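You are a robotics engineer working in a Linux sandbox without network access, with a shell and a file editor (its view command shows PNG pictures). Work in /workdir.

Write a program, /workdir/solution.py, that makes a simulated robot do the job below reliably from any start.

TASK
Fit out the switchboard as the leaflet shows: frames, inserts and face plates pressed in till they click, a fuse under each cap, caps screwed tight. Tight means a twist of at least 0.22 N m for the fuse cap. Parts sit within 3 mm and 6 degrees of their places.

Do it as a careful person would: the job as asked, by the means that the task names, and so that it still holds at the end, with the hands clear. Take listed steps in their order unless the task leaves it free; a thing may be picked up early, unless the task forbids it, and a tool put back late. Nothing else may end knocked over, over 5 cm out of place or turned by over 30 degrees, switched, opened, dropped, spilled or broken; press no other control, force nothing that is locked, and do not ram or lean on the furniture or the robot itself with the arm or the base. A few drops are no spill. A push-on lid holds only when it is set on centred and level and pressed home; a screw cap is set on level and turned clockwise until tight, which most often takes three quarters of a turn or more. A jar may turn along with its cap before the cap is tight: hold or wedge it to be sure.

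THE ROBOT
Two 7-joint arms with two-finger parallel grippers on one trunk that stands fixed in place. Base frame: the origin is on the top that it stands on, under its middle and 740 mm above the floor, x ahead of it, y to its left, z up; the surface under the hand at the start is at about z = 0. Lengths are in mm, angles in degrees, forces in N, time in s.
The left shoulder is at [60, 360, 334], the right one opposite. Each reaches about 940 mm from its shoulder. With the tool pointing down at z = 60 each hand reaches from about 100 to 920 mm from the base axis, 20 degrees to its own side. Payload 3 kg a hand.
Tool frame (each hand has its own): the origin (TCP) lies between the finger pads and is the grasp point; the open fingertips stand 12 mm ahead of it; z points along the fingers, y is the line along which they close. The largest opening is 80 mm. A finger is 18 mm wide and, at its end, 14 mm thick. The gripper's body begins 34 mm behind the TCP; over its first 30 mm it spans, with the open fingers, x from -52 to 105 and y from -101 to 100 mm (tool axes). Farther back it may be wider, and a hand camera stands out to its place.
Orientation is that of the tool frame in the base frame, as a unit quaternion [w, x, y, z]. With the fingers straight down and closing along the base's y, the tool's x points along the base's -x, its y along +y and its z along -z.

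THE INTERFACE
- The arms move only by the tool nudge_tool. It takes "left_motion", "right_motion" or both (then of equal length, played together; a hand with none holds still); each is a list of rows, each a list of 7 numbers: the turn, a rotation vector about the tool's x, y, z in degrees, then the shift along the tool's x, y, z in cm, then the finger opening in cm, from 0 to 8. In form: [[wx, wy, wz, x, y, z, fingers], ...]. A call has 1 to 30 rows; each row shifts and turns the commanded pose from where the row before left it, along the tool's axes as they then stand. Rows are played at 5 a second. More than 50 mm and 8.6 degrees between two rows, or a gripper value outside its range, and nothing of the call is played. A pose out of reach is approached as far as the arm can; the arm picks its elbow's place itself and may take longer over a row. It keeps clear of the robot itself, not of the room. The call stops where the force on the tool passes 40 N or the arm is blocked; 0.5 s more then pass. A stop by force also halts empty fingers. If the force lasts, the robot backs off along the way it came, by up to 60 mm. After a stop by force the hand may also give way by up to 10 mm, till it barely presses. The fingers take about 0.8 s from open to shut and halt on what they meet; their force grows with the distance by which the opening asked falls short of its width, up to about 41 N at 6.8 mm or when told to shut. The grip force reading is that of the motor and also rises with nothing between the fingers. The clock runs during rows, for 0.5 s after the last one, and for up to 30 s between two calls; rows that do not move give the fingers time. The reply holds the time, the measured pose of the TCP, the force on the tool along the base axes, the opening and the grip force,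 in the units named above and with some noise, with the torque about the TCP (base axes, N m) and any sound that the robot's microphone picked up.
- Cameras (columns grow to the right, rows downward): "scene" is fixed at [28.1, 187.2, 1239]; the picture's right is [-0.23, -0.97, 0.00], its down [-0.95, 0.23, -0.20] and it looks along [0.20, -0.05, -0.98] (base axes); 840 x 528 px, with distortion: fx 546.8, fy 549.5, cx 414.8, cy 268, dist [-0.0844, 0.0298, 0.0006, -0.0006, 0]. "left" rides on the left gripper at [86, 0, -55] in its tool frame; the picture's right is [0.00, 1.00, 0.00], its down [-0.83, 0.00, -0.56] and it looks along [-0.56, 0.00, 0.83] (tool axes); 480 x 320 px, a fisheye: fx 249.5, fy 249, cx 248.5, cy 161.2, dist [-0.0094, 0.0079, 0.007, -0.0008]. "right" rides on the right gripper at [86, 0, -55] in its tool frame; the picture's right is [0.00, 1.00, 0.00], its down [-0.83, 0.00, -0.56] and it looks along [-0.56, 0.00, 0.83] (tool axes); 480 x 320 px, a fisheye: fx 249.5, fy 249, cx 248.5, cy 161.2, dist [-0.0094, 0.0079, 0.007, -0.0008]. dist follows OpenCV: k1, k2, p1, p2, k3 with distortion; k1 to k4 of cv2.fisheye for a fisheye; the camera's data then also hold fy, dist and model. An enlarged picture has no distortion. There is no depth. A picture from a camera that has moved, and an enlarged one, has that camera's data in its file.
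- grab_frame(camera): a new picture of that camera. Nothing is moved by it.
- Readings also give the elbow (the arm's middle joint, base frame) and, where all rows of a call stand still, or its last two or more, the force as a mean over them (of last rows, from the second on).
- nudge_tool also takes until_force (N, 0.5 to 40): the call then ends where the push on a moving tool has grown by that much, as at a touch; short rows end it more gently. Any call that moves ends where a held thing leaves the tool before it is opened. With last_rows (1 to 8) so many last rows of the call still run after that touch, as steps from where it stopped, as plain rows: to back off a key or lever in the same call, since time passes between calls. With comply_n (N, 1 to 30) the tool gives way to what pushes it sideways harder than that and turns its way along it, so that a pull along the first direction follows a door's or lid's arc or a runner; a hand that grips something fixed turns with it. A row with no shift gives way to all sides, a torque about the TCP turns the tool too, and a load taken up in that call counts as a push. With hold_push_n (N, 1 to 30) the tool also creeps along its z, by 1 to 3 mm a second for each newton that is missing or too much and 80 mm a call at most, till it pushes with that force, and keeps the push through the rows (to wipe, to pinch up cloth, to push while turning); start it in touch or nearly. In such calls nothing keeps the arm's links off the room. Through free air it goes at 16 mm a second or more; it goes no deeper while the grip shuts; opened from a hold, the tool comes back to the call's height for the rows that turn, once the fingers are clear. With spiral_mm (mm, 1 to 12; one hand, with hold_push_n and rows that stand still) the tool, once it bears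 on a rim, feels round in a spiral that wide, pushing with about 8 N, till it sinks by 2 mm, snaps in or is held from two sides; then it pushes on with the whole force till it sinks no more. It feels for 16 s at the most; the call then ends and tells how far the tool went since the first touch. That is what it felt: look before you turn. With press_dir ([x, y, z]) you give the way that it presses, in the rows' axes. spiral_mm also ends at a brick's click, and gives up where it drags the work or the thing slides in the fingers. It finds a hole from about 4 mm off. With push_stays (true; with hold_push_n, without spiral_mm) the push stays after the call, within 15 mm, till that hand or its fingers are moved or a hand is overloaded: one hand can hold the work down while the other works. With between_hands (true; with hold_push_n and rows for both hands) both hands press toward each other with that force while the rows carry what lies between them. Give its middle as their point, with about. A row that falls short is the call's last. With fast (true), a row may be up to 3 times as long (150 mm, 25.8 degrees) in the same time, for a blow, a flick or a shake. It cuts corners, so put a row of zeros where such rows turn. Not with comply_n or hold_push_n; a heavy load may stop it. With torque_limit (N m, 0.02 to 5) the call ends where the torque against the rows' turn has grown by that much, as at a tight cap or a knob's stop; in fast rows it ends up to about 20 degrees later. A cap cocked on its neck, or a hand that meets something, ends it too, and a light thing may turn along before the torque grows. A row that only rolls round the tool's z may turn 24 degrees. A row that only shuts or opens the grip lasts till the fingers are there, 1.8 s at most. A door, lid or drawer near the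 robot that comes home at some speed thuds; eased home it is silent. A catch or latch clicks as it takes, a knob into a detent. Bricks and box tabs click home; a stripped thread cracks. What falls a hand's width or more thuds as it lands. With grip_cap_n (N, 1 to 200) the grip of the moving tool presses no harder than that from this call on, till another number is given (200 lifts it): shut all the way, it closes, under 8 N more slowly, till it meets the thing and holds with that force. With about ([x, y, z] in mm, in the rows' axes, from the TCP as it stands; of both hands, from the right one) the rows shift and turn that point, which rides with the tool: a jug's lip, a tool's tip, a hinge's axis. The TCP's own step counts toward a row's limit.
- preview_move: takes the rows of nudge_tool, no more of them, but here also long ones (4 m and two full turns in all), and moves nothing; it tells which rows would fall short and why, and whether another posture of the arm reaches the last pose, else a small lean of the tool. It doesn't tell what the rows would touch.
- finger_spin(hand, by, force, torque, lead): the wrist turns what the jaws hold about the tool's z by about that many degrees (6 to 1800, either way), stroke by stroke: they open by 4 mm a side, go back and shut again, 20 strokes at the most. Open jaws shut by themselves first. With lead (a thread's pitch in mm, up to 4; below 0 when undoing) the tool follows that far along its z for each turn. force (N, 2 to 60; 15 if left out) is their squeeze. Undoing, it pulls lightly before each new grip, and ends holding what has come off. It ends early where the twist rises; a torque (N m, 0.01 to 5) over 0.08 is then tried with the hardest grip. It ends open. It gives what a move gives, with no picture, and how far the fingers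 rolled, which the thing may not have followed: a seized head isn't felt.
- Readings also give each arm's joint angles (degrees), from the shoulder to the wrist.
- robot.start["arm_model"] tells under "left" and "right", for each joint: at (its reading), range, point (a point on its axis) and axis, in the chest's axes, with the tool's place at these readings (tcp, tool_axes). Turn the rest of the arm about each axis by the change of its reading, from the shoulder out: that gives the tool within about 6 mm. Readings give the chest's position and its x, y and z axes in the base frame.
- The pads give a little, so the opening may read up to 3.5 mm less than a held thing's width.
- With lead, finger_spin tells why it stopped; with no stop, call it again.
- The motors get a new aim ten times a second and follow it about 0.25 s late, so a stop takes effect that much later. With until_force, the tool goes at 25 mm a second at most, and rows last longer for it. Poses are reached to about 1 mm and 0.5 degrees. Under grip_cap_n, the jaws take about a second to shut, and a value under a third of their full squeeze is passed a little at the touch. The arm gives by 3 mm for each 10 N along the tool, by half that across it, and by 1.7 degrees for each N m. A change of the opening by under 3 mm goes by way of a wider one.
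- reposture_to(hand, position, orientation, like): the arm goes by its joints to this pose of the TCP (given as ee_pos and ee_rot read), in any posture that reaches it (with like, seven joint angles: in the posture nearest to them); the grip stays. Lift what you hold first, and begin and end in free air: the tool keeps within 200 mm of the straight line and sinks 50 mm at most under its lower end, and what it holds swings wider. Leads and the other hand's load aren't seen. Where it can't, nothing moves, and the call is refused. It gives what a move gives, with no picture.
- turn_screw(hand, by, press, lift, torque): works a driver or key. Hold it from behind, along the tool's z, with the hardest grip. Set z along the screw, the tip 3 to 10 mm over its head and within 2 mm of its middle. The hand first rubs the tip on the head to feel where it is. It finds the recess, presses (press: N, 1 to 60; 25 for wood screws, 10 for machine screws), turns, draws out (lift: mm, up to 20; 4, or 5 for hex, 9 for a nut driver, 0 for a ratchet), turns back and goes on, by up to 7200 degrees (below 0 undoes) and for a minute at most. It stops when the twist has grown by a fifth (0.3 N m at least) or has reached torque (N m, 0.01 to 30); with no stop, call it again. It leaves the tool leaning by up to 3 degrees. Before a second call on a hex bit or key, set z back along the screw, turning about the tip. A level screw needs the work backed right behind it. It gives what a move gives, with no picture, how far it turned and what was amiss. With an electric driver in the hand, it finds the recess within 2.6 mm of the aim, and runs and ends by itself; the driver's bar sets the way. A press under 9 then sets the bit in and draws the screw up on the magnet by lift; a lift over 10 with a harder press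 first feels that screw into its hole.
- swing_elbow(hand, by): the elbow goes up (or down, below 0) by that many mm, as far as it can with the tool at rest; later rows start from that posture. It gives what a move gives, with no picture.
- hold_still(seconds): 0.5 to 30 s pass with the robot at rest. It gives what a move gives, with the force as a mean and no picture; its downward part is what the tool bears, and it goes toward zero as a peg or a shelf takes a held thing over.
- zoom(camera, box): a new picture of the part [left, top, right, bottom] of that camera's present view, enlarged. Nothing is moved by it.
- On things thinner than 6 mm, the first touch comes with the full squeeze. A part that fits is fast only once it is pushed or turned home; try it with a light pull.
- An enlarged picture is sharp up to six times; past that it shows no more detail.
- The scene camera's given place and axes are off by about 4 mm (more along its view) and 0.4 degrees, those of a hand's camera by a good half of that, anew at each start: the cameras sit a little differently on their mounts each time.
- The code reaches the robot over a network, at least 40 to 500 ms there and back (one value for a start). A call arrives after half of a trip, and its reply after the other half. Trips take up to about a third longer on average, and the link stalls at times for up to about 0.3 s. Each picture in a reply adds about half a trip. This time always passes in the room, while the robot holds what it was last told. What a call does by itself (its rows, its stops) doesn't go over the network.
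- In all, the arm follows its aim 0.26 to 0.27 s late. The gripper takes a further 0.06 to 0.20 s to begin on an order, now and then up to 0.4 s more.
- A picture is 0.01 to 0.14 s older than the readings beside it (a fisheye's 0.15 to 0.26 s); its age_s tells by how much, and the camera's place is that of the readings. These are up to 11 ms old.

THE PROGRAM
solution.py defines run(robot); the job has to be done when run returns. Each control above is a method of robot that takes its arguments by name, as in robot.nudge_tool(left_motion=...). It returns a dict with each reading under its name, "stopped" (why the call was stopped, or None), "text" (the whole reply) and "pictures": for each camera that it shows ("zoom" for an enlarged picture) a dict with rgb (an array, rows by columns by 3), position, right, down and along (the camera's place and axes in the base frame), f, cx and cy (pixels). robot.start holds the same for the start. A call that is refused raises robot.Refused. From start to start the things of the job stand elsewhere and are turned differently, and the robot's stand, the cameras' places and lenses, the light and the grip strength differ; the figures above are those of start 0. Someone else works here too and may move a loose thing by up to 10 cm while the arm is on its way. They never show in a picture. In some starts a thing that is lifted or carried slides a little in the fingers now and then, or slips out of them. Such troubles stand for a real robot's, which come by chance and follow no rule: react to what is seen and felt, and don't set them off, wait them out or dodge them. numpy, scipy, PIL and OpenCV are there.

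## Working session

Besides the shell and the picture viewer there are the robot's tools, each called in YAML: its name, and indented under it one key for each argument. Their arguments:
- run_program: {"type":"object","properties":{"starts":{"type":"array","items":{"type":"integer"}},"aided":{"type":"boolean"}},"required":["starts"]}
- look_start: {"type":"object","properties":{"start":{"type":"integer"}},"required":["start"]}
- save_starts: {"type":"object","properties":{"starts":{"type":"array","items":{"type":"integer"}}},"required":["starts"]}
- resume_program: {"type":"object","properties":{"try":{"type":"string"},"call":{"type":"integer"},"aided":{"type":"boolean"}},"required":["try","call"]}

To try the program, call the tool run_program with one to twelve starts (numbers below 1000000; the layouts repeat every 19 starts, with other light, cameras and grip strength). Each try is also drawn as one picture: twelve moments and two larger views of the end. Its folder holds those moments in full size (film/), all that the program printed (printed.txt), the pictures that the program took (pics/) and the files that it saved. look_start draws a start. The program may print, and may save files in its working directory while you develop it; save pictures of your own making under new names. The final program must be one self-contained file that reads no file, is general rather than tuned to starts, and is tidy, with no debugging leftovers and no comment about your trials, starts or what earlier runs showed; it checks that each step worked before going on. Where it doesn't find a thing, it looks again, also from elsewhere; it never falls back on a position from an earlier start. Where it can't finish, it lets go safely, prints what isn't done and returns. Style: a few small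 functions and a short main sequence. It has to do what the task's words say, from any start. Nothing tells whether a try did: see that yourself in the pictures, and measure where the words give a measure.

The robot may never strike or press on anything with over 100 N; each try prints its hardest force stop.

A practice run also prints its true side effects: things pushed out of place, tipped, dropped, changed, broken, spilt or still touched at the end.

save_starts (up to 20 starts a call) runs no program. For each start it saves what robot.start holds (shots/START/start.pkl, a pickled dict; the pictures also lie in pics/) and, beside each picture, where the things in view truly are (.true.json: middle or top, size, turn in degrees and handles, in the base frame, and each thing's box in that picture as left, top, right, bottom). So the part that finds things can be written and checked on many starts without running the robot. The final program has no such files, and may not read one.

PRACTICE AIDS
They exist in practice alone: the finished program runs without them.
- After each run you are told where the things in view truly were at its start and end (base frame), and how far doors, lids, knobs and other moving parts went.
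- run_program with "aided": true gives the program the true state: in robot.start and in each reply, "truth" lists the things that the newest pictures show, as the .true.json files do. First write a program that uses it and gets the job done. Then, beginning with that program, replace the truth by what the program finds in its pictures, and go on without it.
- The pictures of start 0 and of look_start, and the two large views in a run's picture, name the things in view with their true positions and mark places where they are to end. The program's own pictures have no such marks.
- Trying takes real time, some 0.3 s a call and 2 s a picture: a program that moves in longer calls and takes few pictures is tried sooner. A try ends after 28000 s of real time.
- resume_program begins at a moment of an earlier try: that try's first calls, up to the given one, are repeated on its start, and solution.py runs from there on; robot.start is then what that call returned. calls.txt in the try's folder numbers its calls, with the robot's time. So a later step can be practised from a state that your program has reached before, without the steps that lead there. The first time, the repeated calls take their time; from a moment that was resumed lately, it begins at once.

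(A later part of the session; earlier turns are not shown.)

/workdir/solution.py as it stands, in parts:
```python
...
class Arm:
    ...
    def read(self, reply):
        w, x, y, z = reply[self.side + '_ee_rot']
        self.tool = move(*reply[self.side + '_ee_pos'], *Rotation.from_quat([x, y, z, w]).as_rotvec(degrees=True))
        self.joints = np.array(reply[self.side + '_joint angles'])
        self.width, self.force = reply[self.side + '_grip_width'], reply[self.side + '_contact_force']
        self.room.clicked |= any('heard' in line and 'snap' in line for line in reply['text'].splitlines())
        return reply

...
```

```bash
cd /workdir && ls runs | tail -15 && grep -cE "snap|click" runs/052_*/log.txt; grep -E "PRINT|DRAG|passed its" runs/052_start204/log.txt | cut -c1-220 | head -50
```

```text
050_start210
050_start211
051_start207
052_start204
052_start208
052_start210
052_start212
052_start213
052_start214
052_start216
052_start218
052_start221
052_start226
052_start227
052_start245
runs/052_start204/log.txt:25
runs/052_start208/log.txt:25
runs/052_start210/log.txt:24
runs/052_start212/log.txt:25
runs/052_start213/log.txt:25
runs/052_start214/log.txt:25
runs/052_start216/log.txt:24
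runs/052_start218/log.txt:25
runs/052_start221/log.txt:25
runs/052_start226/log.txt:25
runs/052_start227/log.txt:25
runs/052_start245/log.txt:25
[125  251.9] PRINT the grey frame slipped out of the fingers; trying again
[649 1334.9] PRINT this plate does not fit; trying again
[829 1703.1] PRINT the cap slipped out of the fingers; trying again
[1002 2151.8]     repost l rel [ 0.1  0.2 12.1] F [-0.3, 0.3, -1.1] w 32.8 stopped: F passed its limit at 40 
[1002 2151.8] PRINT the left arm was stopped: stopped (left hand): the force on the tool passed its limit at 40 N (the readings are from after the stop); the commanded pose is now the measured one; trying again
```

```bash
cd /workdir && grep -nE "snap|click|torque|held fast" runs/052_start204/log.txt | cut -c1-200; echo; dev/log 052_start204 990 1020 colour | cut -c1-200
```

```text
37:[102  197.0]     nudge_ r until_=8 rel [ 0.2 -0.5 -0.1] F [0.8, 1.5, -2.6] w 26.8 row 6: F changed by as much as was heard: snap
79:[188  423.6]     nudge_ r until_=8 rel [-0.1 -0.5  0.3] F [0.1, -1.1, -0.4] w 27.2 row 6: F changed by as much as was heard: snap
93:[219  482.7]     nudge_ l until_=8 rel [ 1.3 -0.2  0.5] F [3.1, -0.6, 0.3] w 27.2 row 6: F changed by as much as was heard: snap
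110:[253  546.4]     nudge_ r until_=6 rel [-0.3 -0.4 13.5] F [-0.1, 0.3, 0.3] w 30.3 row 29: F changed by as much as wa heard: snap
111:[253  546.4]   touch socket 0.2 clicked
139:[306  650.0]     nudge_ r until_=6 rel [ 0.6 -0.3 12.9] F [-0.7, 0.0, 1.5] w 30.1 row 29: F changed by as much as wa heard: snap
140:[306  650.0]   touch socket 0.2 clicked
157:[343  724.5]     nudge_ r until_=6 rel [ 0.1 -0.6 13.7] F [-0.2, 1.0, 0.1] w 30.2 row 28: F changed by as much as wa heard: snap
158:[343  724.5]   touch socket 0.4 clicked
175:[377  791.8]     nudge_ l until_=6 rel [-0.1 -0.1 12.9] F [0.0, -0.4, -0.1] w 30.5 row 26: F changed by as much as wa heard: snap
176:[377  791.8]   touch switch 0.3 clicked
193:[411  858.4]     nudge_ r until_=6 rel [-0.2  0.1 13. ] F [0.5, -1.3, 0.4] w 30.4 row 29: F changed by as much as wa heard: snap
194:[411  858.4]   touch pilot lamp 0.2 clicked
210:[444  925.5]     nudge_ r until_=6 rel [-0.7  0.1 13.5] F [0.8, 0.3, 0.2] w 30.3 row 29: F changed by as much as wa heard: snap
211:[444  925.5]   touch switch 0.2 clicked
227:[477  989.9]     nudge_ l until_=6 rel [-0.1 -0.5 13.3] F [0.3, -0.1, 1.5] w 30.3 row 28: F changed by as much as wa heard: snap
228:[477  989.9]   touch blank 0.4 clicked
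244:[509 1052.3]     nudge_ r until_=6 rel [-0.6  0.2 12.6] F [0.8, 0.0, 0.8] w 30.0 row 28: F changed by as much as wa heard: snap
245:[509 1052.3]   touch bell push 0.3 clicked
261:[543 1120.2]     nudge_ l until_=6 rel [-0.  -0.5 13.2] F [0.5, 0.1, -0.1] w 30.1 row 27: F changed by as much as wa heard: snap
262:[543 1120.2]   touch blank 0.4 clicked
344:[677 1391.6]     nudge_ r rel [ 0.4 -0.2  0.2] F [1.9, -0.1, 6.8] w 73.2  heard: snap
361:[707 1457.9]     nudge_ r rel [-0.1 -0.2  0.1] F [-0.8, -1.0, 7.6] w 73.3  heard: snap
383:[744 1535.9]     nudge_ r until_=6 rel [-0.2 -0.3  3.7] F [0.4, -0.2, 0.5] w 52.0 row 16: F changed by as much as wa heard: snap
384:[744 1535.9]   touch plate 0.6 clicked

990 measure cap [-0.21 -0.07 0. 0. 0. -0.] sup 0.70
992 nudge_ l until_=5 [219.3, -134.1, 25.2] F [0.1, 0.0, 0.3] w 46.0 
995 nudge_ l until_=20 [219.3, -133.5, 79.2] F [0.5, 0.0, 0.3] w 32.5 
998 measure cap [-0.17 -0.92 -0. 0. -0.02 -0.] sup 0.67
998 seat [0.47 0.6 0.01 0. -0.01 -0.24] level 58.4
1000 nudge_ l until_=5 rel [0.1 -0.5 15.2] F [0.5, -0.1, 0.3] w 32.8 
1001 repost l rel [0.1 -0.5 14.1] F [-1.1, 0.4, -0.2] w 32.8 
1002 repost l rel [0.1 0.2 12.1] F [-0.3, 0.3, -1.1] w 32.8 stopped: F passed its limit at 40 
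1002 PRINT the left arm was stopped: stopped (left hand): the force on the tool passed its limit at 40 N (the readings are from after the stop); the commanded pose is now the measured one; t
1003 plan down cpu 0.6 [53. 21. 4. 134. -3. 25. 15.]
1006 measure cap [2.13 0.04 0. 0.01 -0. 0.] sup 0.64
1008 nudge_ l until_=4 [340.1, -75.2, 29.7] F [0.0, -0.9, -1.6] w 32.8 
1009 nudge_ l until_=3 [340.1, -75.2, 24.4] F [-1.0, -0.3, 0.7] w 32.8 row 7: F changed by as much as was
1011 set down [340. -75. 0. 0. 0. 135.] 
1013 look 340 -75 [341. -75. 349.]
1013 found cap [338. -74. 0. 0. 0. 0.] score 0.65 [0.19 0.31 -0.38 -0.02 0.01]
1013 grasp left cost 3 w 34 46 ready z [0. -0. -1.] hover 55 [48. 21. 8. 134. -7. 25. -118.] cpu 0.4
1016 measure cap [0.16 0.19 0. -0. 0. -0.] sup 0.68
1018 nudge_ l until_=5 [338.6, -74.1, 25.1] F [0.2, 0.7, -0.6] w 45.6 
```

```bash
cd /workdir && ls runs/052_start204; cat dev/src/i_job*.py
```

```text
calls.txt
film
film.png
locate135.pkl
locate170.pkl
locate844.pkl
locate878.pkl
locate911.pkl
log.txt
o024_1_board.jpg
o029_2_board.jpg
o031_3_board.jpg
o036_4_board.jpg
o038_5_board.jpg
o040_6_board.jpg
o044_7_board.jpg
o047_8_board.jpg
o049_9_board.jpg
o051_10_board.jpg
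o056_11_board.jpg
o068_12_frame.jpg
o076_13_frame.jpg
o076_14_frame.jpg
o088_15_frame.jpg
o097_16_frame.jpg
o097_17_seat.jpg
o1006_116_cap.jpg
o1016_117_cap.jpg
o1024_118_cap.jpg
o1024_119_seat.jpg
o119_18_frame.jpg
o135_20_stray.jpg
o135_21_stray.jpg
o138_22_frame.jpg
o148_23_frame.jpg
o170_25_stray.jpg
o170_26_stray.jpg
o170_27_stray.jpg
o175_28_frame.jpg
o183_29_frame.jpg
o183_30_seat.jpg
o205_31_frame.jpg
o214_32_frame.jpg
o214_33_seat.jpg
o235_34_insert.jpg
o243_35_insert.jpg
o243_36_seat.jpg
o267_37_insert.jpg
o275_38_insert.jpg
o287_39_insert.jpg
o296_40_insert.jpg
o296_41_seat.jpg
o323_42_insert.jpg
o332_43_insert.jpg
o332_44_seat.jpg
o357_45_insert.jpg
o366_46_insert.jpg
o366_47_seat.jpg
o392_48_insert.jpg
o400_49_insert.jpg
o400_50_seat.jpg
o426_51_insert.jpg
o434_52_insert.jpg
o434_53_seat.jpg
o459_54_insert.jpg
o467_55_insert.jpg
o467_56_seat.jpg
o491_57_insert.jpg
o499_58_insert.jpg
o499_59_seat.jpg
o524_60_insert.jpg
o533_61_insert.jpg
o533_62_seat.jpg
o556_63_plate.jpg
o565_64_plate.jpg
o576_65_plate.jpg
o586_66_plate.jpg
o596_67_plate.jpg
o605_68_plate.jpg
o617_69_plate.jpg
o626_70_plate.jpg
o626_71_seat.jpg
o639_72_plate.jpg
o639_73_seat.jpg
o652_74_plate.jpg
o661_75_plate.jpg
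o670_76_plate.jpg
o670_77_seat.jpg
o692_78_plate.jpg
o700_79_plate.jpg
o700_80_seat.jpg
o723_81_plate.jpg
o732_82_plate.jpg
o732_83_seat.jpg
o758_84_fuse.jpg
o766_85_fuse.jpg
o766_86_seat.jpg
o791_87_fuse.jpg
o799_88_fuse.jpg
o799_89_seat.jpg
o822_90_cap.jpg
o844_92_stray.jpg
o844_93_stray.jpg
o844_94_stray.jpg
o848_95_cap.jpg
o856_96_cap.jpg
o856_97_cap.jpg
o878_100_stray.jpg
o878_101_stray.jpg
o878_99_stray.jpg
o881_102_cap.jpg
o889_103_cap.jpg
o911_105_stray.jpg
o911_106_stray.jpg
o911_107_stray.jpg
o915_108_cap.jpg
o923_109_cap.jpg
o933_110_cap.jpg
o941_111_cap.jpg
o941_112_seat.jpg
o990_113_cap.jpg
o998_114_cap.jpg
o998_115_seat.jpg
pics
printed.txt
rough131.pkl
rough162.pkl
rough837.pkl
rough870.pkl
rough903.pkl
solution.py
state00.pkl
state01.pkl
state02.pkl
state03.pkl
state04.pkl
state05.pkl
state06.pkl
state07.pkl
state08.pkl
state09.pkl
state10.pkl
state11.pkl
state12.pkl
state13.pkl
state14.pkl
state15.pkl
state16.pkl
state17.pkl
state18.pkl
# ---------------------------------------------------------------- the job

# For each kind: the opening with which the finger tips press on it, and the height at which they do.
PRESS = {'frame': (12, 11), 'insert': (30, 25), 'plate': (52, 9), 'fuse': (0, 36), 'cap': (8, 30)}
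INSERTS = (('socket', 'socket', 'socket'), ('switch', 'pilot lamp', 'switch'), ('blank', 'bell push', 'blank'))
# Each step names a part and the seats that it may go to. The plates look alike, but each clicks on one box only;
# the middle one comes last, as a wrong plate could not be taken out from between the others.
STEPS = (*((f'{colour} frame', [(0, y, 44)]) for colour, y in zip(('black', 'grey', 'green'), BOXES)),
         *((name, [(x, y, 39)]) for names, y in zip(INSERTS, BOXES) for name, x in zip(names, SLOTS)),
         *(('plate', [(0, y, 52) for y in boxes]) for boxes in (BOXES[::2], BOXES[::2], BOXES[1:2])),
         *(('fuse', [(x, y, 24)]) for x, y in HOLDERS),
         *(('cap', [(x, y, 34)]) for x, y in HOLDERS))


def aim_at(arm, room, seat):
    """The seat as it is seen from above it, together with the load."""
    picture, held = study(arm, seat)
    things = [room.board, *(part for part in room.fitted if np.linalg.norm(part.middle - seat[:3, 3]) < 110)]
    sights = [Sight(picture, thing, [held, *things]) for thing in things]
    poses, sights = zip(*((thing.pose, sight) for thing, sight in zip(things, sights) if len(sight.points)))
    return settle(sights, poses, move(*seat[:3, 3]), (1.5, 1.5, .05, .05, .05, .3)) @ seat


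def push_in(arm, seat, lowest):
    """Lower the load straight into its seat, feeling for the way if it meets a rim; True if it went in."""
    stuck, tool = STUCK[arm.load.kind], seat @ inv(arm.load.pose)

    def sinks():
        arm.lower(tool[2, 3] + lowest - 4, 8, 1.5)
        return arm.tool[2, 3] - tool[2, 3] < max(min(stuck - 2.5, 8), lowest + 1.5)

    approach(arm, move(z=max(stuck, lowest) + 2.5) @ tool)
    if lowest < stuck - 2:
        arm.go(move(z=stuck - 2) @ tool)
        if arm.force[2] <= 3 and sinks():
            return True
        arm.feel(8)
    return sinks()


def hook_on(arm, seat, lowest):
    """Put a plate over the inserts: one end first, then drawn back against them, then level; True if it went down."""
    tilted = lambda y: seat @ move(3.5, y, 16, ry=3) @ move(z=-6.5) @ inv(arm.load.pose)
    approach(arm, tilted(0))
    arm.follow([tilted(y) for y in np.r_[[0] * 4, 2 * np.sin(np.linspace(0, 2 * np.pi, 19))]], hold_push_n=3)
    arm.glide(move(*-8 * seat[:3, 0]) @ arm.aim, .5, hold_push_n=3, until_force=6)
    window = arm.aim @ arm.load.pose @ move(z=6.5)
    arm.glide(window @ move(ry=-3) @ inv(window) @ arm.aim, hold_push_n=3)
    arm.press(8)
    x, _, z = (inv(seat) @ arm.tool @ arm.load.pose)[:3, 3]
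    return z < lowest + 2 and (abs(x) < 2 or z < 2)


def clicks(arm):
    """Press the load home; True if it is heard to click or else cannot be lifted off again."""
    arm.press(20)
    if not arm.room.clicked and arm.rise(HOVER):
        arm.press(20)
        arm.room.clicked = True
    return arm.room.clicked


def put_in(arm, room, seat):
    """Lower the load into its seat as far as the fingers can follow; returns the seat as it was seen."""
    stuck = STUCK[arm.load.kind]
    _, posture, seat = plan_delivery(arm, arm.load, seat, turns(arm.load, 45))
    if posture is None:
        raise Misfit(f'the {arm.side} arm cannot bring the {arm.load.name} to its place')
    arm.travel(posture)
    for _ in range(3):
        arm.go(move(z=stuck + 20) @ seat @ inv(arm.load.pose))
        seen = aim_at(arm, room, seat)
        lowest = landing(room, seen @ inv(arm.load.pose), arm.width + 4)
        if lowest > stuck + 3:
            break
        if (hook_on if arm.load.kind == 'plate' else push_in)(arm, seen, lowest) or room.clicked:
            if not (lowest or arm.load.round or room.clicked or clicks(arm)):
                raise Misfit(f'this {arm.load.name} does not click here')
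            return seen
        arm.rise(stuck + 10)
    raise Trouble(f'the {arm.load.name} does not go in')


def squared_up(arm, part):
    """The fitting grip on a part that is nearest to the tool's pose."""
    tools = part.pose @ move(rz=turns(part, 1)) @ fitting_grip(part)
    return min(tools, key=lambda tool: np.linalg.norm(tool[:3, :3] - arm.tool[:3, :3]))


def touch(arm, part):
    """Bring the finger tips down on a part; returns how much higher it stands than it should."""
    (opening, top), stuck = PRESS[part.kind], STUCK[part.kind]
    tool = move(z=top + TIP - fitting_grip(part)[2, 3]) @ squared_up(arm, part)
    arm.rise(tool[2, 3] + stuck + 4 - arm.tool[2, 3])
    arm.grip(opening)
    arm.go(move(z=stuck + 2) @ tool)
    return arm.lower(tool[2, 3] - 4, 6, .6) - 4


def press_home(arm, part):
    """Press a part down until it clicks; True if it has."""
    if not arm.room.clicked and touch(arm, part) > 2 and not arm.room.clicked:
        arm.feel(5)
    if not arm.room.clicked:
        arm.press(20)
    return arm.room.clicked


def stands_in(arm, fuse):
    return abs(touch(arm, fuse)) < 2


def screw_tight(arm, cap):
    """Screw a cap down; True if it got tight and is all the way down. One that is tight too soon is undone."""
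    tight = False
    for _ in range(6):
        height = touch(arm, cap)
        if tight and height < 1 or not -2 < height < 8:
            return -2 < height < 1
        arm.rise(5)
        arm.grip(44)
        arm.unwind()
        approach(arm, move(z=height) @ squared_up(arm, cap))
        tight = arm.spin(min(height, 6) - 7 if tight else max(height, 0) + .85)
    return False


def fasten(arm, room, part, seat):
    """Make fast a part that lies in its seat."""
    room.stray = part
    if not {'fuse': stands_in, 'cap': screw_tight}.get(part.kind, press_home)(arm, part):
        raise Trouble(f'the {part.name} does not hold')
    room.stray, part.pose = None, seat
    room.fitted.append(part)


def install(arm, room, seats):
    """Fit the load to the first of these seats that takes it."""
    for seat in seats:
        with suppress(Misfit):
            seen = put_in(arm, room, seat)
            part = arm.let_go()
            part.pose = seen
            return fasten(arm, room, part, seat)
    raise Trouble(f'this {arm.load.name} does not fit')


def finish_in_place(arms, room, part, seat):
    """Make fast a part that has come to lie in its seat by itself."""
    load = replace(part, pose=inv(fitting_grip(part)))
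    plans = [(*plan_delivery(arm, load, seat, turns(part, 45)), arm) for arm in arms]
    _, posture, pose, arm = min(plans, key=lambda plan: plan[0])
    if posture is None:
        raise Trouble(f'the {part.name} cannot be reached')
    part.pose = pose
    arm.travel(posture)
    room.loose.remove(part)
    fasten(arm, room, part, seat)


def take_and_fit(arms, room, part, seats):
    """Take a part and fit it, or else only take it so that it can be set down better; True once it is fitted."""
    errand = plan_errand(arms, room, part, seats)
    grasp = plan_grasp(room, errand, grasps(part, errand.shallow))
    seat = min(seats, key=lambda seat: np.linalg.norm(seat[:3, 3] - part.pose[:3, 3]))
    seated = part.pose[2, 2] > .98 and (abs(seat[:3, 3] - part.pose[:3, 3]) < (2.5, 2.5, 8)).all()
    if seated and (room.clicked or part.round or grasp.arm is None):
        finish_in_place(arms, room, part, seat)
        return True
    for twist in (15, -15, 30, -30, 45, -45):
        grasp = grasp if grasp.arm else plan_grasp(room, errand, grasps(part, errand.shallow, twist))
    if grasp.arm:
        pick(room, part, grasp)
    else:
        drag_out(arms, room, part)
    if grasp.ready:
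        install(grasp.arm, room, seats)
    return grasp.ready


def do_step(arms, room, name, places):
    """Fetch a part and fit it to one of these places on the board, beginning anew where that goes wrong."""
    seats = [room.board.pose @ move(*place) for place in places]
    seats = [seat for seat in seats if not any(np.allclose(seat, part.pose) for part in room.fitted)]
    cost = lambda part: np.linalg.norm(part.middle - seats[0][:3, 3]) + 2000 * (max(.5 - part.score, 0) + part.failures)
    room.views = []
    for _ in range(20):
        part = None
        try:
            free_hands(arms, room, seats)
            room.views = room.views or look_round(arms, room.board.corners)
            part = room.stray and recover(arms, room, 2 if name == 'fuse' else None) or find(arms, room, name, cost)
            if part is None:
                break
            if take_and_fit(arms, room, part, seats):
                return
        except Trouble as why:
            print(f'{why}; trying again')
            if part:
                part.failures += 1
    raise Trouble(f'the {name} could not be fitted')


def free_hands(arms, room, seats):
    """Lift the hands off the work and put down what they hold."""
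    for arm in arms:
        if arm.hand_gap(arm.tool) < 8 or room.stray and not arm.parked:
            arm.rise(HOVER)
        if arm.load:
            set_down(arm, room, seats)


def withdraw(arm, room):
    """Leave the work with an empty hand. A load that finds no better place is lowered onto what is under it."""
    if arm.load:
        with suppress(Trouble):
            free_hands([arm], room, [room.board.pose @ move(z=100)])
    if arm.load:
        arm.lower(0, 4, 8)
        arm.let_go()
    free_hands([arm], room, [])
    arm.park()


def run(robot):
    room, steps = Room(), list(STEPS)
    left, right = arms = Arm(robot, 'left', room), Arm(robot, 'right', room)
    left.other, right.other = right, left
    try:
        survey(arms, room)
        while steps:
            do_step(arms, room, *steps[0])
            steps.pop(0)
    except Exception as why:
        print(f'Stopped: {why}. Not fitted: {", ".join(name for name, _ in steps)}.')
    for arm in arms:
        with suppress(Trouble, robot.Refused):
            withdraw(arm, room)
```

```bash
cd /workdir && sed -n '996,1006p' runs/052_start204/calls.txt | cut -c1-420; echo; ls dev/src; grep -n "def \|^class " dev/src/*arm*.py | head -80
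```

```text
996 2144.1 s reposture_to
997 2145.6 s reposture_to
998 2145.9 s zoom
999 2147.4 s reposture_to
1000 2149.3 s nudge_tool
1001 2150.5 s reposture_to
1002 2151.8 s reposture_to
1003 2153.3 s nudge_tool
1004 2156.6 s reposture_to
1005 2158.9 s reposture_to
1006 2159.2 s zoom

a_geometry.py
b_things.py
c_kinematics.py
d_vision.py
e_room.py
f_arm.py
g_looking.py
h_handling.py
i_job.py
8:class Arm:
11:    def __init__(self, robot, side, room):
19:    def read(self, reply):
28:    def parked(self):
31:    def neighbour(self):
36:    def hand_gap(self, tools):
45:    def link_gap(self, q):
57:    def reach(self, first, *later):
70:    def travel_gap(self, q):
73:    def waypoints(self, goal, count):
84:    def route(self, goal, count):
110:    def first_hit(self, ends, gaps):
119:    def travel(self, goal):
131:    def swing(self, a, b):
140:    def park(self):
144:    def reposture(self, tool, like):
158:    def go(self, tool, like=None):
167:    def sidestep(self, height):
169:        def room_above(tool):
177:    def check_load(self, stopped):
182:    def let_go(self):
189:    def follow(self, tools, **options):
199:    def glide(self, tool, step=20., **options):
205:    def rise(self, height, **options):
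213:    def unwind(self):
217:    def lower(self, level, force, step=1.):
222:    def feel(self, force):
226:    def press(self, force):
229:    def spin(self, down):
236:    def grip(self, opening):
242:    def look(self, points):
```

```bash
cd /workdir && cat dev/src/f_arm.py; grep -n -A12 "^def approach" dev/src/h_handling.py
```

```text
# ---------------------------------------------------------------- moving an arm

TRAVEL_GAP = 14
CAP_TORQUE = .3
CAP_PITCH = 2.


class Arm:
    """One arm with its gripper and camera. While it works, the other one is parked."""

    def __init__(self, robot, side, room):
        self.robot, self.side, self.room, self.other = robot, side, room, None
        self.foot = (MIRROR[side] @ move(*FOOT))[:2, 3]
        self.opening, self.load, self.camera_fix, self.wood = 80., None, move(), None
        self.way, self.dead_ends = [], [np.full(7, np.inf)]
        self.read(robot.start)
        self.aim = self.tool

    def read(self, reply):
        w, x, y, z = reply[self.side + '_ee_rot']
        self.tool = move(*reply[self.side + '_ee_pos'], *Rotation.from_quat([x, y, z, w]).as_rotvec(degrees=True))
        self.joints = np.array(reply[self.side + '_joint angles'])
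        self.width, self.force = reply[self.side + '_grip_width'], reply[self.side + '_contact_force']
        self.room.clicked |= any('heard' in line and 'snap' in line for line in reply['text'].splitlines())
        return reply

    @property
    def parked(self):
        return abs(self.joints - PARKED).max() < 15

    def neighbour(self):
        """The other arm's hand and balls, as they will stand when this arm moves."""
        tool, balls = forward(self.other.side, PARKED if self.parked else self.other.joints)
        return Thing(hand(80), tool), balls

    def hand_gap(self, tools):
        """Least distance of the hand and its load from all else, at each of these tool poses."""
        points = cloud(hand(round(self.width)))
        points = apply(tools, points if self.load is None else np.vstack([points, self.load.points]))
        other_hand, other_balls = self.neighbour()
        gaps = [thing.distance(points) for thing in (*self.room, other_hand)]
        gaps.append((cdist(points.reshape(-1, 3), other_balls) - BALLS[:, 4] - 3).min(1).reshape(gaps[0].shape))
        return np.min([*gaps, 10 + (points[..., 2] - self.room.floor) / 3], (0, -1))

    def link_gap(self, q):
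        """Least distance of the links from the room, the other arm and their own hand, for each posture."""
        tools, balls = forward(self.side, q)
        other_hand, other_balls = self.neighbour()
        radii, apart = BALLS[:, 4], lambda a, b: np.linalg.norm(a[..., None, :] - b[..., None, :, :], axis=-1)
        gaps = [thing.distance(balls, 100.) for thing in (*self.room.fixed, other_hand)]
        room = np.min([*gaps, balls[..., 2] - 36, (apart(balls, other_balls) - radii - 3).min(-1)], 0) - radii
        wrist = apart(balls[:, 13:], balls[:, :7]) - radii[13:, None] - radii[:7]
        gripper = depth(hand(80), apply(inv(tools), balls[:, :13])) - radii[:13]
        aloof = depth(hand(80), apply(inv(tools), COLUMNS)) - 97
        return np.min([room[:, 4:].min(1), wrist.min((1, 2)), gripper.min(1), aloof.min(1)], 0)

    def reach(self, first, *later):
        """The easiest clear posture for a tool pose from which the later ones are reached too, as (cost, posture)."""
        q = postures(self.side, first)
        q = q[cdist(q, self.dead_ends).min(1) > 30]
        if len(q):
            gap, change = self.link_gap(q), np.linalg.norm(q - self.joints, axis=1)
            cost = strain(q) + (30 - gap).clip(0) * .3 + change / (50 if self.load else 150)
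            for k in [k for k in np.argsort(cost) if gap[k] > 4][:24:4]:
                chain = [nearest(self.side, tool, q[k]) for tool in later]
                if all(c is not None and self.link_gap(c[None])[0] > 4 for c in chain):
                    return cost[k] + sum(strain(c) - strain(q[k]) for c in chain) / 2 + 2 * self.parked, q[k]
        return np.inf, None

    def travel_gap(self, q):
        return np.minimum(self.link_gap(q), self.hand_gap(forward(self.side, q)[0]))

    def waypoints(self, goal, count):
        """Postures to go by: near the line to the goal, its ends swung round, the last way, and some at random."""
        line = np.linspace(self.joints, goal, 5)
        tools = forward(self.side, line)[0]
        tools[:, :3, 3] = np.linspace(*tools[[0, -1], :3, 3], 5)
        near = [nearest(self.side, move(x, 0, z) @ tool, q)
                for tool, q in zip(tools, line) for x, z in product((0, -70, -150, 70), (0, 50, 120, 200))]
        astray = random.normal(line[random.choice([0, 0, 1, 2, 3, 4, 4], count)], random.uniform(3, 35, (count, 1)))
        swung = [np.r_[q1, q[1:]] for q in line[[0, -1]] for q1 in (*line[:, 0], 0, q[0] - 25, q[0] + 25)]
        return [*(q for q in near if q is not None), *self.way, PARKED, *np.clip([*swung, *astray], LOW + 6, HIGH - 6)]

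    def route(self, goal, count):
        """Postures that lead to the goal by straight, clear moves of the joints, low if there is a load; or None."""
        nodes = np.array([self.joints, goal, *self.waypoints(goal, count)])
        need = self.travel_gap(nodes)
        keep = (need > TRAVEL_GAP) | (np.arange(len(nodes)) < 2)
        nodes, need = nodes[keep], need[keep].clip(None, TRAVEL_GAP + 3) - 3
        height = forward(self.side, nodes)[0][:, 2, 3] * (self.load is not None)
        apart, tested = cdist(nodes, nodes), set()
        cost = apart + 30 + abs(height[:, None] - height) / 2
        for _ in range(150 + 2 * count):
            length, before = shortest_path(cost, indices=1, return_predecessors=True)
            if np.isinf(length[0]):
                return None
            path = [0]
            while path[-1] != 1:
                path.append(before[path[-1]])
            legs = [leg for leg in zip(path, path[1:]) if leg not in tested]
            if not legs:
                return list(nodes[path])
            a, b = max(legs, key=lambda leg: leg[1] == 1)
            tested.add((a, b))
            if (hit := self.first_hit(nodes[[a, b]], need[[a, b]])) is not None:
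                away = cdist(nodes, [hit])
                cost *= 1 + .5 * np.exp((apart - away - away.T) / 5)
                cost[a, b] = cost[b, a] = 0

    def first_hit(self, ends, gaps):
        """A posture between two ends that is less clear than the gaps asked for there, or None."""
        steps = int(np.ptp(ends, axis=0).max() / 2.5) + 4
        line, least = np.linspace(*ends, steps), np.linspace(*gaps, steps)
        for k in range(4):
            spare = self.travel_gap(line[k::4]) - least[k::4]
            if spare.min() < 0:
                return line[k::4][spare.argmin()]

    def travel(self, goal):
        """Go to a posture by a clear way."""
        if self.parked:
            self.other.park()
        way = self.route(goal, 30) or self.route(goal, 150)
        if way is None:
            self.dead_ends.append(goal)
            raise Trouble(f'no clear way for the {self.side} arm')
        self.way = way
        for a, b in zip(way, way[1:]):
            self.swing(a, b)

    def swing(self, a, b):
        """Move the joints straight from one posture to another, in halves if the leg is long or refused."""
        span = abs(b - a).max()
        if span < 15:
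            self.go(forward(self.side, b)[0], b)
        elif span > 80 or not self.reposture(forward(self.side, b)[0], b):
            self.swing(a, (a + b) / 2)
            self.swing((a + b) / 2, b)

    def park(self):
        if not self.parked:
            self.travel(PARKED)

    def reposture(self, tool, like):
        """Go to a tool pose by the joints; False if the robot refuses."""
        x, y, z, w = Rotation.from_matrix(tool[:3, :3]).as_quat().tolist()
        try:
            stopped = self.read(self.robot.reposture_to(
                hand=self.side, position=tool[:3, 3].tolist(), orientation=[w, x, y, z], like=like.tolist()))['stopped']
        except self.robot.Refused:
            return False
        self.aim = self.tool if stopped else tool
        self.check_load(stopped)
        if stopped:
            raise Trouble(f'the {self.side} arm was stopped: {stopped}')
        return True

    def go(self, tool, like=None):
        """Go to a tool pose nearby: by the joints, which is more exact, or else by rows."""
        like = self.joints if like is None else like
        if not self.reposture(tool, like):
            if self.glide(tool, 8.) or np.linalg.norm(unmove(inv(self.tool) @ tool)) > 4:
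                self.dead_ends.append(like)
                self.sidestep(20)
                raise Trouble(f'the {self.side} arm fell short of a pose')

    def sidestep(self, height):
        """Move a little aside, to where the arm has the most room once it has risen by this height."""
        def room_above(tool):
            q = nearest(self.side, move(z=height) @ tool, self.joints)
            return -np.inf if q is None else self.travel_gap(q[None])[0]

        asides = move(*ring(0, 0, 20, 3).T) @ self.aim
        asides = asides[self.hand_gap(asides) > min(self.hand_gap(self.aim), 0)]
        self.glide(max([self.aim, *asides], key=room_above), 3., until_force=8)

    def check_load(self, stopped):
        if self.load and (self.width < 6 or 'left the tool' in (stopped or '')):
            self.room.stray = self.let_go()
            raise Trouble(f'the {self.room.stray.name} slipped out of the fingers')

    def let_go(self):
        part, self.load = self.load, None
        part.pose = self.tool @ part.pose
        self.room.trail.append(part.middle[:2])
        self.grip(self.width + 8)
        return part

    def follow(self, tools, **options):
        """Move through these tool poses, a row for each; True if the move was cut short."""
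        tools = np.array([self.aim, *tools])
        rows = [[*row[3:], *row[:3] / 10, self.opening / 10] for row in map(unmove, inv(tools[:-1]) @ tools[1:])]
        reply = self.read(self.robot.nudge_tool(**{self.side + '_motion': np.array(rows).tolist()}, **options))
        as_told = not (reply['stopped'] or 'hold_push_n' in options or 'out of reach' in reply['text'])
        self.aim = tools[-1] if as_told else self.tool
        self.check_load(reply['stopped'])
        return bool(reply['stopped'])

    def glide(self, tool, step=20., **options):
        """Move straight to a tool pose by rows of at most step mm; True if the move was cut short."""
        change = unmove(inv(self.aim) @ tool)
        count = int(np.clip(np.ceil(max(np.linalg.norm(change[:3]) / step, np.linalg.norm(change[3:]) / 5)), 1, 30))
        return self.follow(self.aim @ move(*np.linspace(change / count, change, count).T), **options)

    def rise(self, height, **options):
        """Move straight up, by the joints if rows fall short; True if something holds the hand back."""
        goal = move(z=height) @ self.aim
        stopped = self.glide(goal, **options)
        if not stopped and goal[2, 3] - self.tool[2, 3] > 5:
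            self.go(goal, nearest(self.side, goal, self.joints))
        return stopped

    def unwind(self):
        """Roll the wrist to the middle of its range."""
        self.travel(np.r_[self.joints[:6], EASY[6]])

    def lower(self, level, force, step=1.):
        """Move down until the TCP is at this level or the hand meets this force; how far above the level it ends."""
        self.glide(move(z=level - self.aim[2, 3]) @ self.aim, step, until_force=force)
        return self.tool[2, 3] - level

    def feel(self, force):
        """Feel round for the way in."""
        self.follow([self.aim] * 5, hold_push_n=force, spiral_mm=3)

    def press(self, force):
        self.follow([self.aim] * 12, hold_push_n=force, comply_n=2)

    def spin(self, down):
        """Turn a cap so many mm down its thread, or up it; True if it got tight."""
        by, lead = 360 * down / CAP_PITCH, np.sign(down) * CAP_PITCH
        reply = self.read(self.robot.finger_spin(hand=self.side, by=by, force=20, torque=CAP_TORQUE, lead=lead))
        self.opening, self.aim = self.width, self.tool
        return 'rose to the torque' in (reply['stopped'] or '')

    def grip(self, opening):
        opening = float(np.clip(opening, 0, 80))
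        if opening != self.opening:
            self.opening = opening
            self.follow([self.aim])

    def look(self, points):
        """An enlarged picture of the part of the hand camera's view that holds these points."""
        ray = apply(inv(self.tool @ CAMERA), points)
        pixels = 249 * np.arccos(unit(ray)[:, 2:]) * unit(ray[:, :2]) + [248, 161]
        box = np.r_[(pixels.min(0) - 6).clip(0, [440, 280]), (pixels.max(0) + 6).clip(40, [480, 320])]
        data = self.robot.zoom(camera=self.side, box=box.astype(int).tolist())['pictures']['zoom']
        return Picture(data, self.camera_fix, Thing(hand(round(self.width))[:4], self.tool), self.wood)


161:def approach(arm, tool):
162-    """Come down to a tool pose from above it, ready to stop at a touch."""
163-    arm.go(backed_off(tool, np.clip(arm.aim[2, 3] - tool[2, 3], 0, 40)))
164-    if arm.glide(backed_off(tool, 1), 4., until_force=5) and arm.tool[2, 3] > tool[2, 3] + 3:
165-        raise Trouble(f'something is in the way of the {arm.side} hand')
166-    arm.go(tool)
167-
168-
169-def lift_off(arm, height):
170-    """Lift the load, first drawing it away from what it would scrape on the way up; True if it is held back."""
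171-    lifted = apply(move(z=height) @ arm.aim, arm.load.points)
172-    if min(thing.distance(lifted).min() for thing in arm.room.fixed) < 10:
173-        arm.sidestep(height)
```

```bash
cd /workdir && grep -E "^\[(99[0-9]|100[0-4]|102[0-9]) " runs/052_start204/log.txt | cut -c1-260; ls runs/052_start204/pics | tail -30 | head -30; grep -E "passed its" runs/0[45]*/log.txt | grep repost | cut -c1-200
```

```text
[990 2130.7]   measure cap [-0.21 -0.07  0.    0.    0.   -0.  ] sup 0.70
[992 2135.4]     nudge_ l until_=5 [219.3, -134.1, 25.2] F [0.1, 0.0, 0.3] w 46.0 
[995 2141.5]     nudge_ l until_=20 [219.3, -133.5, 79.2] F [0.5, 0.0, 0.3] w 32.5 
[998 2145.6]   measure cap [-0.17 -0.92 -0.    0.   -0.02 -0.  ] sup 0.67
[998 2145.6]   seat [ 0.47  0.6   0.01  0.   -0.01 -0.24] level 58.4
[1000 2149.3]     nudge_ l until_=5 rel [ 0.1 -0.5 15.2] F [0.5, -0.1, 0.3] w 32.8 
[1001 2150.5]     repost l rel [ 0.1 -0.5 14.1] F [-1.1, 0.4, -0.2] w 32.8 
[1002 2151.8]     repost l rel [ 0.1  0.2 12.1] F [-0.3, 0.3, -1.1] w 32.8 stopped: F passed its limit at 40 
[1002 2151.8] PRINT the left arm was stopped: stopped (left hand): the force on the tool passed its limit at 40 N (the readings are from after the stop); the commanded pose is now the measured one; trying again
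[1003 2153.3]   plan down cpu 0.6 [ 53.  21.   4. 134.  -3.  25.  15.]
[1021 2187.0]     nudge_ l until_=20 [338.2, -73.8, 79.4] F [-0.3, -0.7, -0.1] w 33.3 
[1024 2190.4]   measure cap [-0.21 -0.82 -0.   -0.   -0.02  0.  ] sup 0.68
[1024 2190.4]   seat [ 0.09  0.54  0.01 -0.   -0.01 -0.36] level 58.3
[1026 2194.2]     nudge_ l until_=5 rel [-0.  -0.7 15.1] F [0.1, 1.2, -0.4] w 33.3 
[1027 2195.3]     repost l rel [ 0.1 -0.7 14. ] F [0.4, 0.0, 0.3] w 33.3 
[1028 2196.4]     repost l rel [ 0.1 -0.7  9.4] F [-0.3, 0.0, 0.2] w 33.3 
[1029 2198.4]     nudge_ l until_=8 rel [ 0.4 -1.3  6.3] F [2.7, -3.7, -0.2] w 33.2 row 5: F changed by as much as was
936_zoom.json
936_zoom.png
938_zoom.json
938_zoom.png
941_zoom.json
941_zoom.png
944_zoom.json
944_zoom.png
948_zoom.json
948_zoom.png
956_zoom.json
956_zoom.png
964_zoom.json
964_zoom.png
967_zoom.json
967_zoom.png
970_zoom.json
970_zoom.png
972_zoom.json
972_zoom.png
975_zoom.json
975_zoom.png
978_zoom.json
978_zoom.png
982_zoom.json
982_zoom.png
991_zoom.json
991_zoom.png
998_zoom.json
998_zoom.png
runs/040_start53/log.txt:[962 1808.2]     repost l rel [-0.1 -0.6 12.3] F [0.2, 0.2, 0.8] w 33.4 stopped: F passed its limit at 40 
runs/041_start66/log.txt:[1254 2583.3]     repost r [357.7, -342.3, 58.0] F [-22.7, -16.0, -4.1] w 21.6 stopped: F passed its limit at 49 
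runs/041_start66/log.txt:[1256 2586.6]     repost r [352.1, -340.5, 60.9] F [0.4, 0.0, 0.8] w 8.2 stopped: F passed its limit at 40 
runs/041_start66/log.txt:[1258 2590.2]     repost r [350.2, -293.6, 70.3] F [0.1, -6.9, 4.5] w 7.3 stopped: F passed its limit at 58 
runs/041_start66/log.txt:[1289 2665.5]     repost l [396.7, -306.9, 55.2] F [3.7, 1.1, -0.1] w 0.0 stopped: F passed its limit at 41  heard: pop
runs/041_start66/log.txt:[1319 2756.3]     repost l [418.0, -291.1, 53.9] F [0.1, 1.0, -0.3] w 0.1 stopped: F passed its limit at 43 
runs/041_start66/log.txt:[1349 2830.0]     repost l [396.7, -310.9, 55.8] F [4.4, 17.9, 5.1] w 0.0 stopped: F passed its limit at 75 
runs/041_start66/log.txt:[1379 2911.6]     repost l [378.2, -332.2, 51.3] F [-0.4, 0.2, -0.6] w 32.6 stopped: F passed its limit at 40 
runs/045_start72/log.txt:[350  747.0]     repost l [414.0, 370.8, 97.8] F [0.3, 3.8, 4.8] w 55.1 stopped: F passed its limit at 43 
runs/045_start73/log.txt:[351  735.8]     repost r [343.9, -157.1, 62.4] F [-2.9, 1.0, -0.8] w 34.7 stopped: F passed its limit at 41  heard: pop
runs/045_start73/log.txt:[352  737.2]     repost r [343.9, -156.2, 63.1] F [-4.5, 0.3, -0.3] w 34.9 stopped: F passed its limit at 41 
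runs/045_start73/log.txt:[353  738.6]     repost r [344.0, -155.9, 64.0] F [-4.7, 1.6, 0.1] w 34.8 stopped: F passed its limit at 41 
runs/045_start73/log.txt:[354  740.4]     repost r [344.3, -147.7, 64.9] F [-1.8, -3.5, 1.2] w 34.8 stopped: F passed its limit at 42 
runs/045_start73/log.txt:[355  742.0]     repost r [344.0, -147.3, 64.1] F [-1.8, -5.4, 1.0] w 34.7 stopped: F passed its limit at 44 
runs/045_start73/log.txt:[356  743.5]     repost r [344.1, -147.1, 64.0] F [-1.3, -4.6, 1.8] w 34.7 stopped: F passed its limit at 42 
runs/046_start76/log.txt:[750 1330.6]     repost l rel [2.5 0.6 7.1] F [-2.8, -3.3, 0.7] w 73.0 stopped: F passed its limit at 43  heard: pop
runs/047_start107/log.txt:[179  397.9]     repost r [242.1, 28.8, 101.1] F [-3.2, 6.3, 5.4] w 71.3 stopped: F passed its limit at 40 
runs/048_start145/log.txt:[181  308.9]     repost r [249.4, 41.3, 102.0] F [-5.4, 6.6, 4.5] w 65.3 stopped: F passed its limit at 40 
runs/052_start204/log.txt:[1002 2151.8]     repost l rel [ 0.1  0.2 12.1] F [-0.3, 0.3, -1.1] w 32.8 stopped: F passed its limit at 40 
```

```bash
cd /workdir && dev/build final && wc -l solution.py && python -c "import ast,sys;ast.parse(open('solution.py').read())" && grep -nE "open\(|pickle|truth|note\(|debug|imwrite|\.save\(|start [0-9]|trial" solution.py; grep -n "print(" solution.py; head -30 solution.py; python -m pyflakes solution.py 2>/dev/null | head; cp solution.py dev/final_053.py
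```

```text
1794 solution.py
1794 solution.py
701:        trials = poses @ middle @ move(*moves.reshape(-1, 6).T).reshape(tries, -1, 4, 4) @ inv(middle)
702:        merits = merit(trials.reshape(-1, 4, 4)).reshape(tries, -1)
703:        poses = trials[merits.argmax(0), each]
1302:def trial_grasps(part, pose, grip):
1320:        tools, turned, slide, tilt, lift, lean, roll = trial_grasps(part, pose, k)
421:def match_footprint(footprint, bare, x, y, yaws, least=.5, rim=5):
579:        for score, pose in match_footprint(rest.footprint, plan, x + ticks, y + ticks, yaws):
644:        boards = match_footprint(base, 1 - blue, x, y, range(0, 360, 3), .3, 12)
645:        leaflets = match_footprint(LEAFLET, bare, x, y, range(-44, 45, 2), .3, 20)
1181:    print(f'no {name} stands upright on the table')
1754:            print(f'{why}; trying again')
1791:        print(f'Stopped: {why}. Not fitted: {", ".join(name for name, _ in steps)}.')
"""Fits out the switchboard in the leaflet's order: frames, inserts, face plates, fuses, caps.

Every thing is a union of rounded prisms. The same shapes serve to find it in the hand cameras'
pictures, to measure how it sits in the fingers, and to keep the arms clear of it.
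Lengths are in mm, angles in degrees, poses are 4 x 4 matrices in the base frame.
"""
from contextlib import suppress
from dataclasses import dataclass, field, replace
from functools import lru_cache
from itertools import product
from typing import NamedTuple

import cv2
import numpy as np
from scipy.ndimage import gaussian_filter, map_coordinates
from scipy.optimize import least_squares
from scipy.sparse.csgraph import shortest_path
from scipy.spatial.distance import cdist
from scipy.spatial.transform import Rotation

inv = np.linalg.inv
random = np.random.default_rng(0)


class Trouble(Exception):
    """A step did not work out."""


class Misfit(Trouble):
    """A part goes into a seat, but is not the one that holds there."""
```

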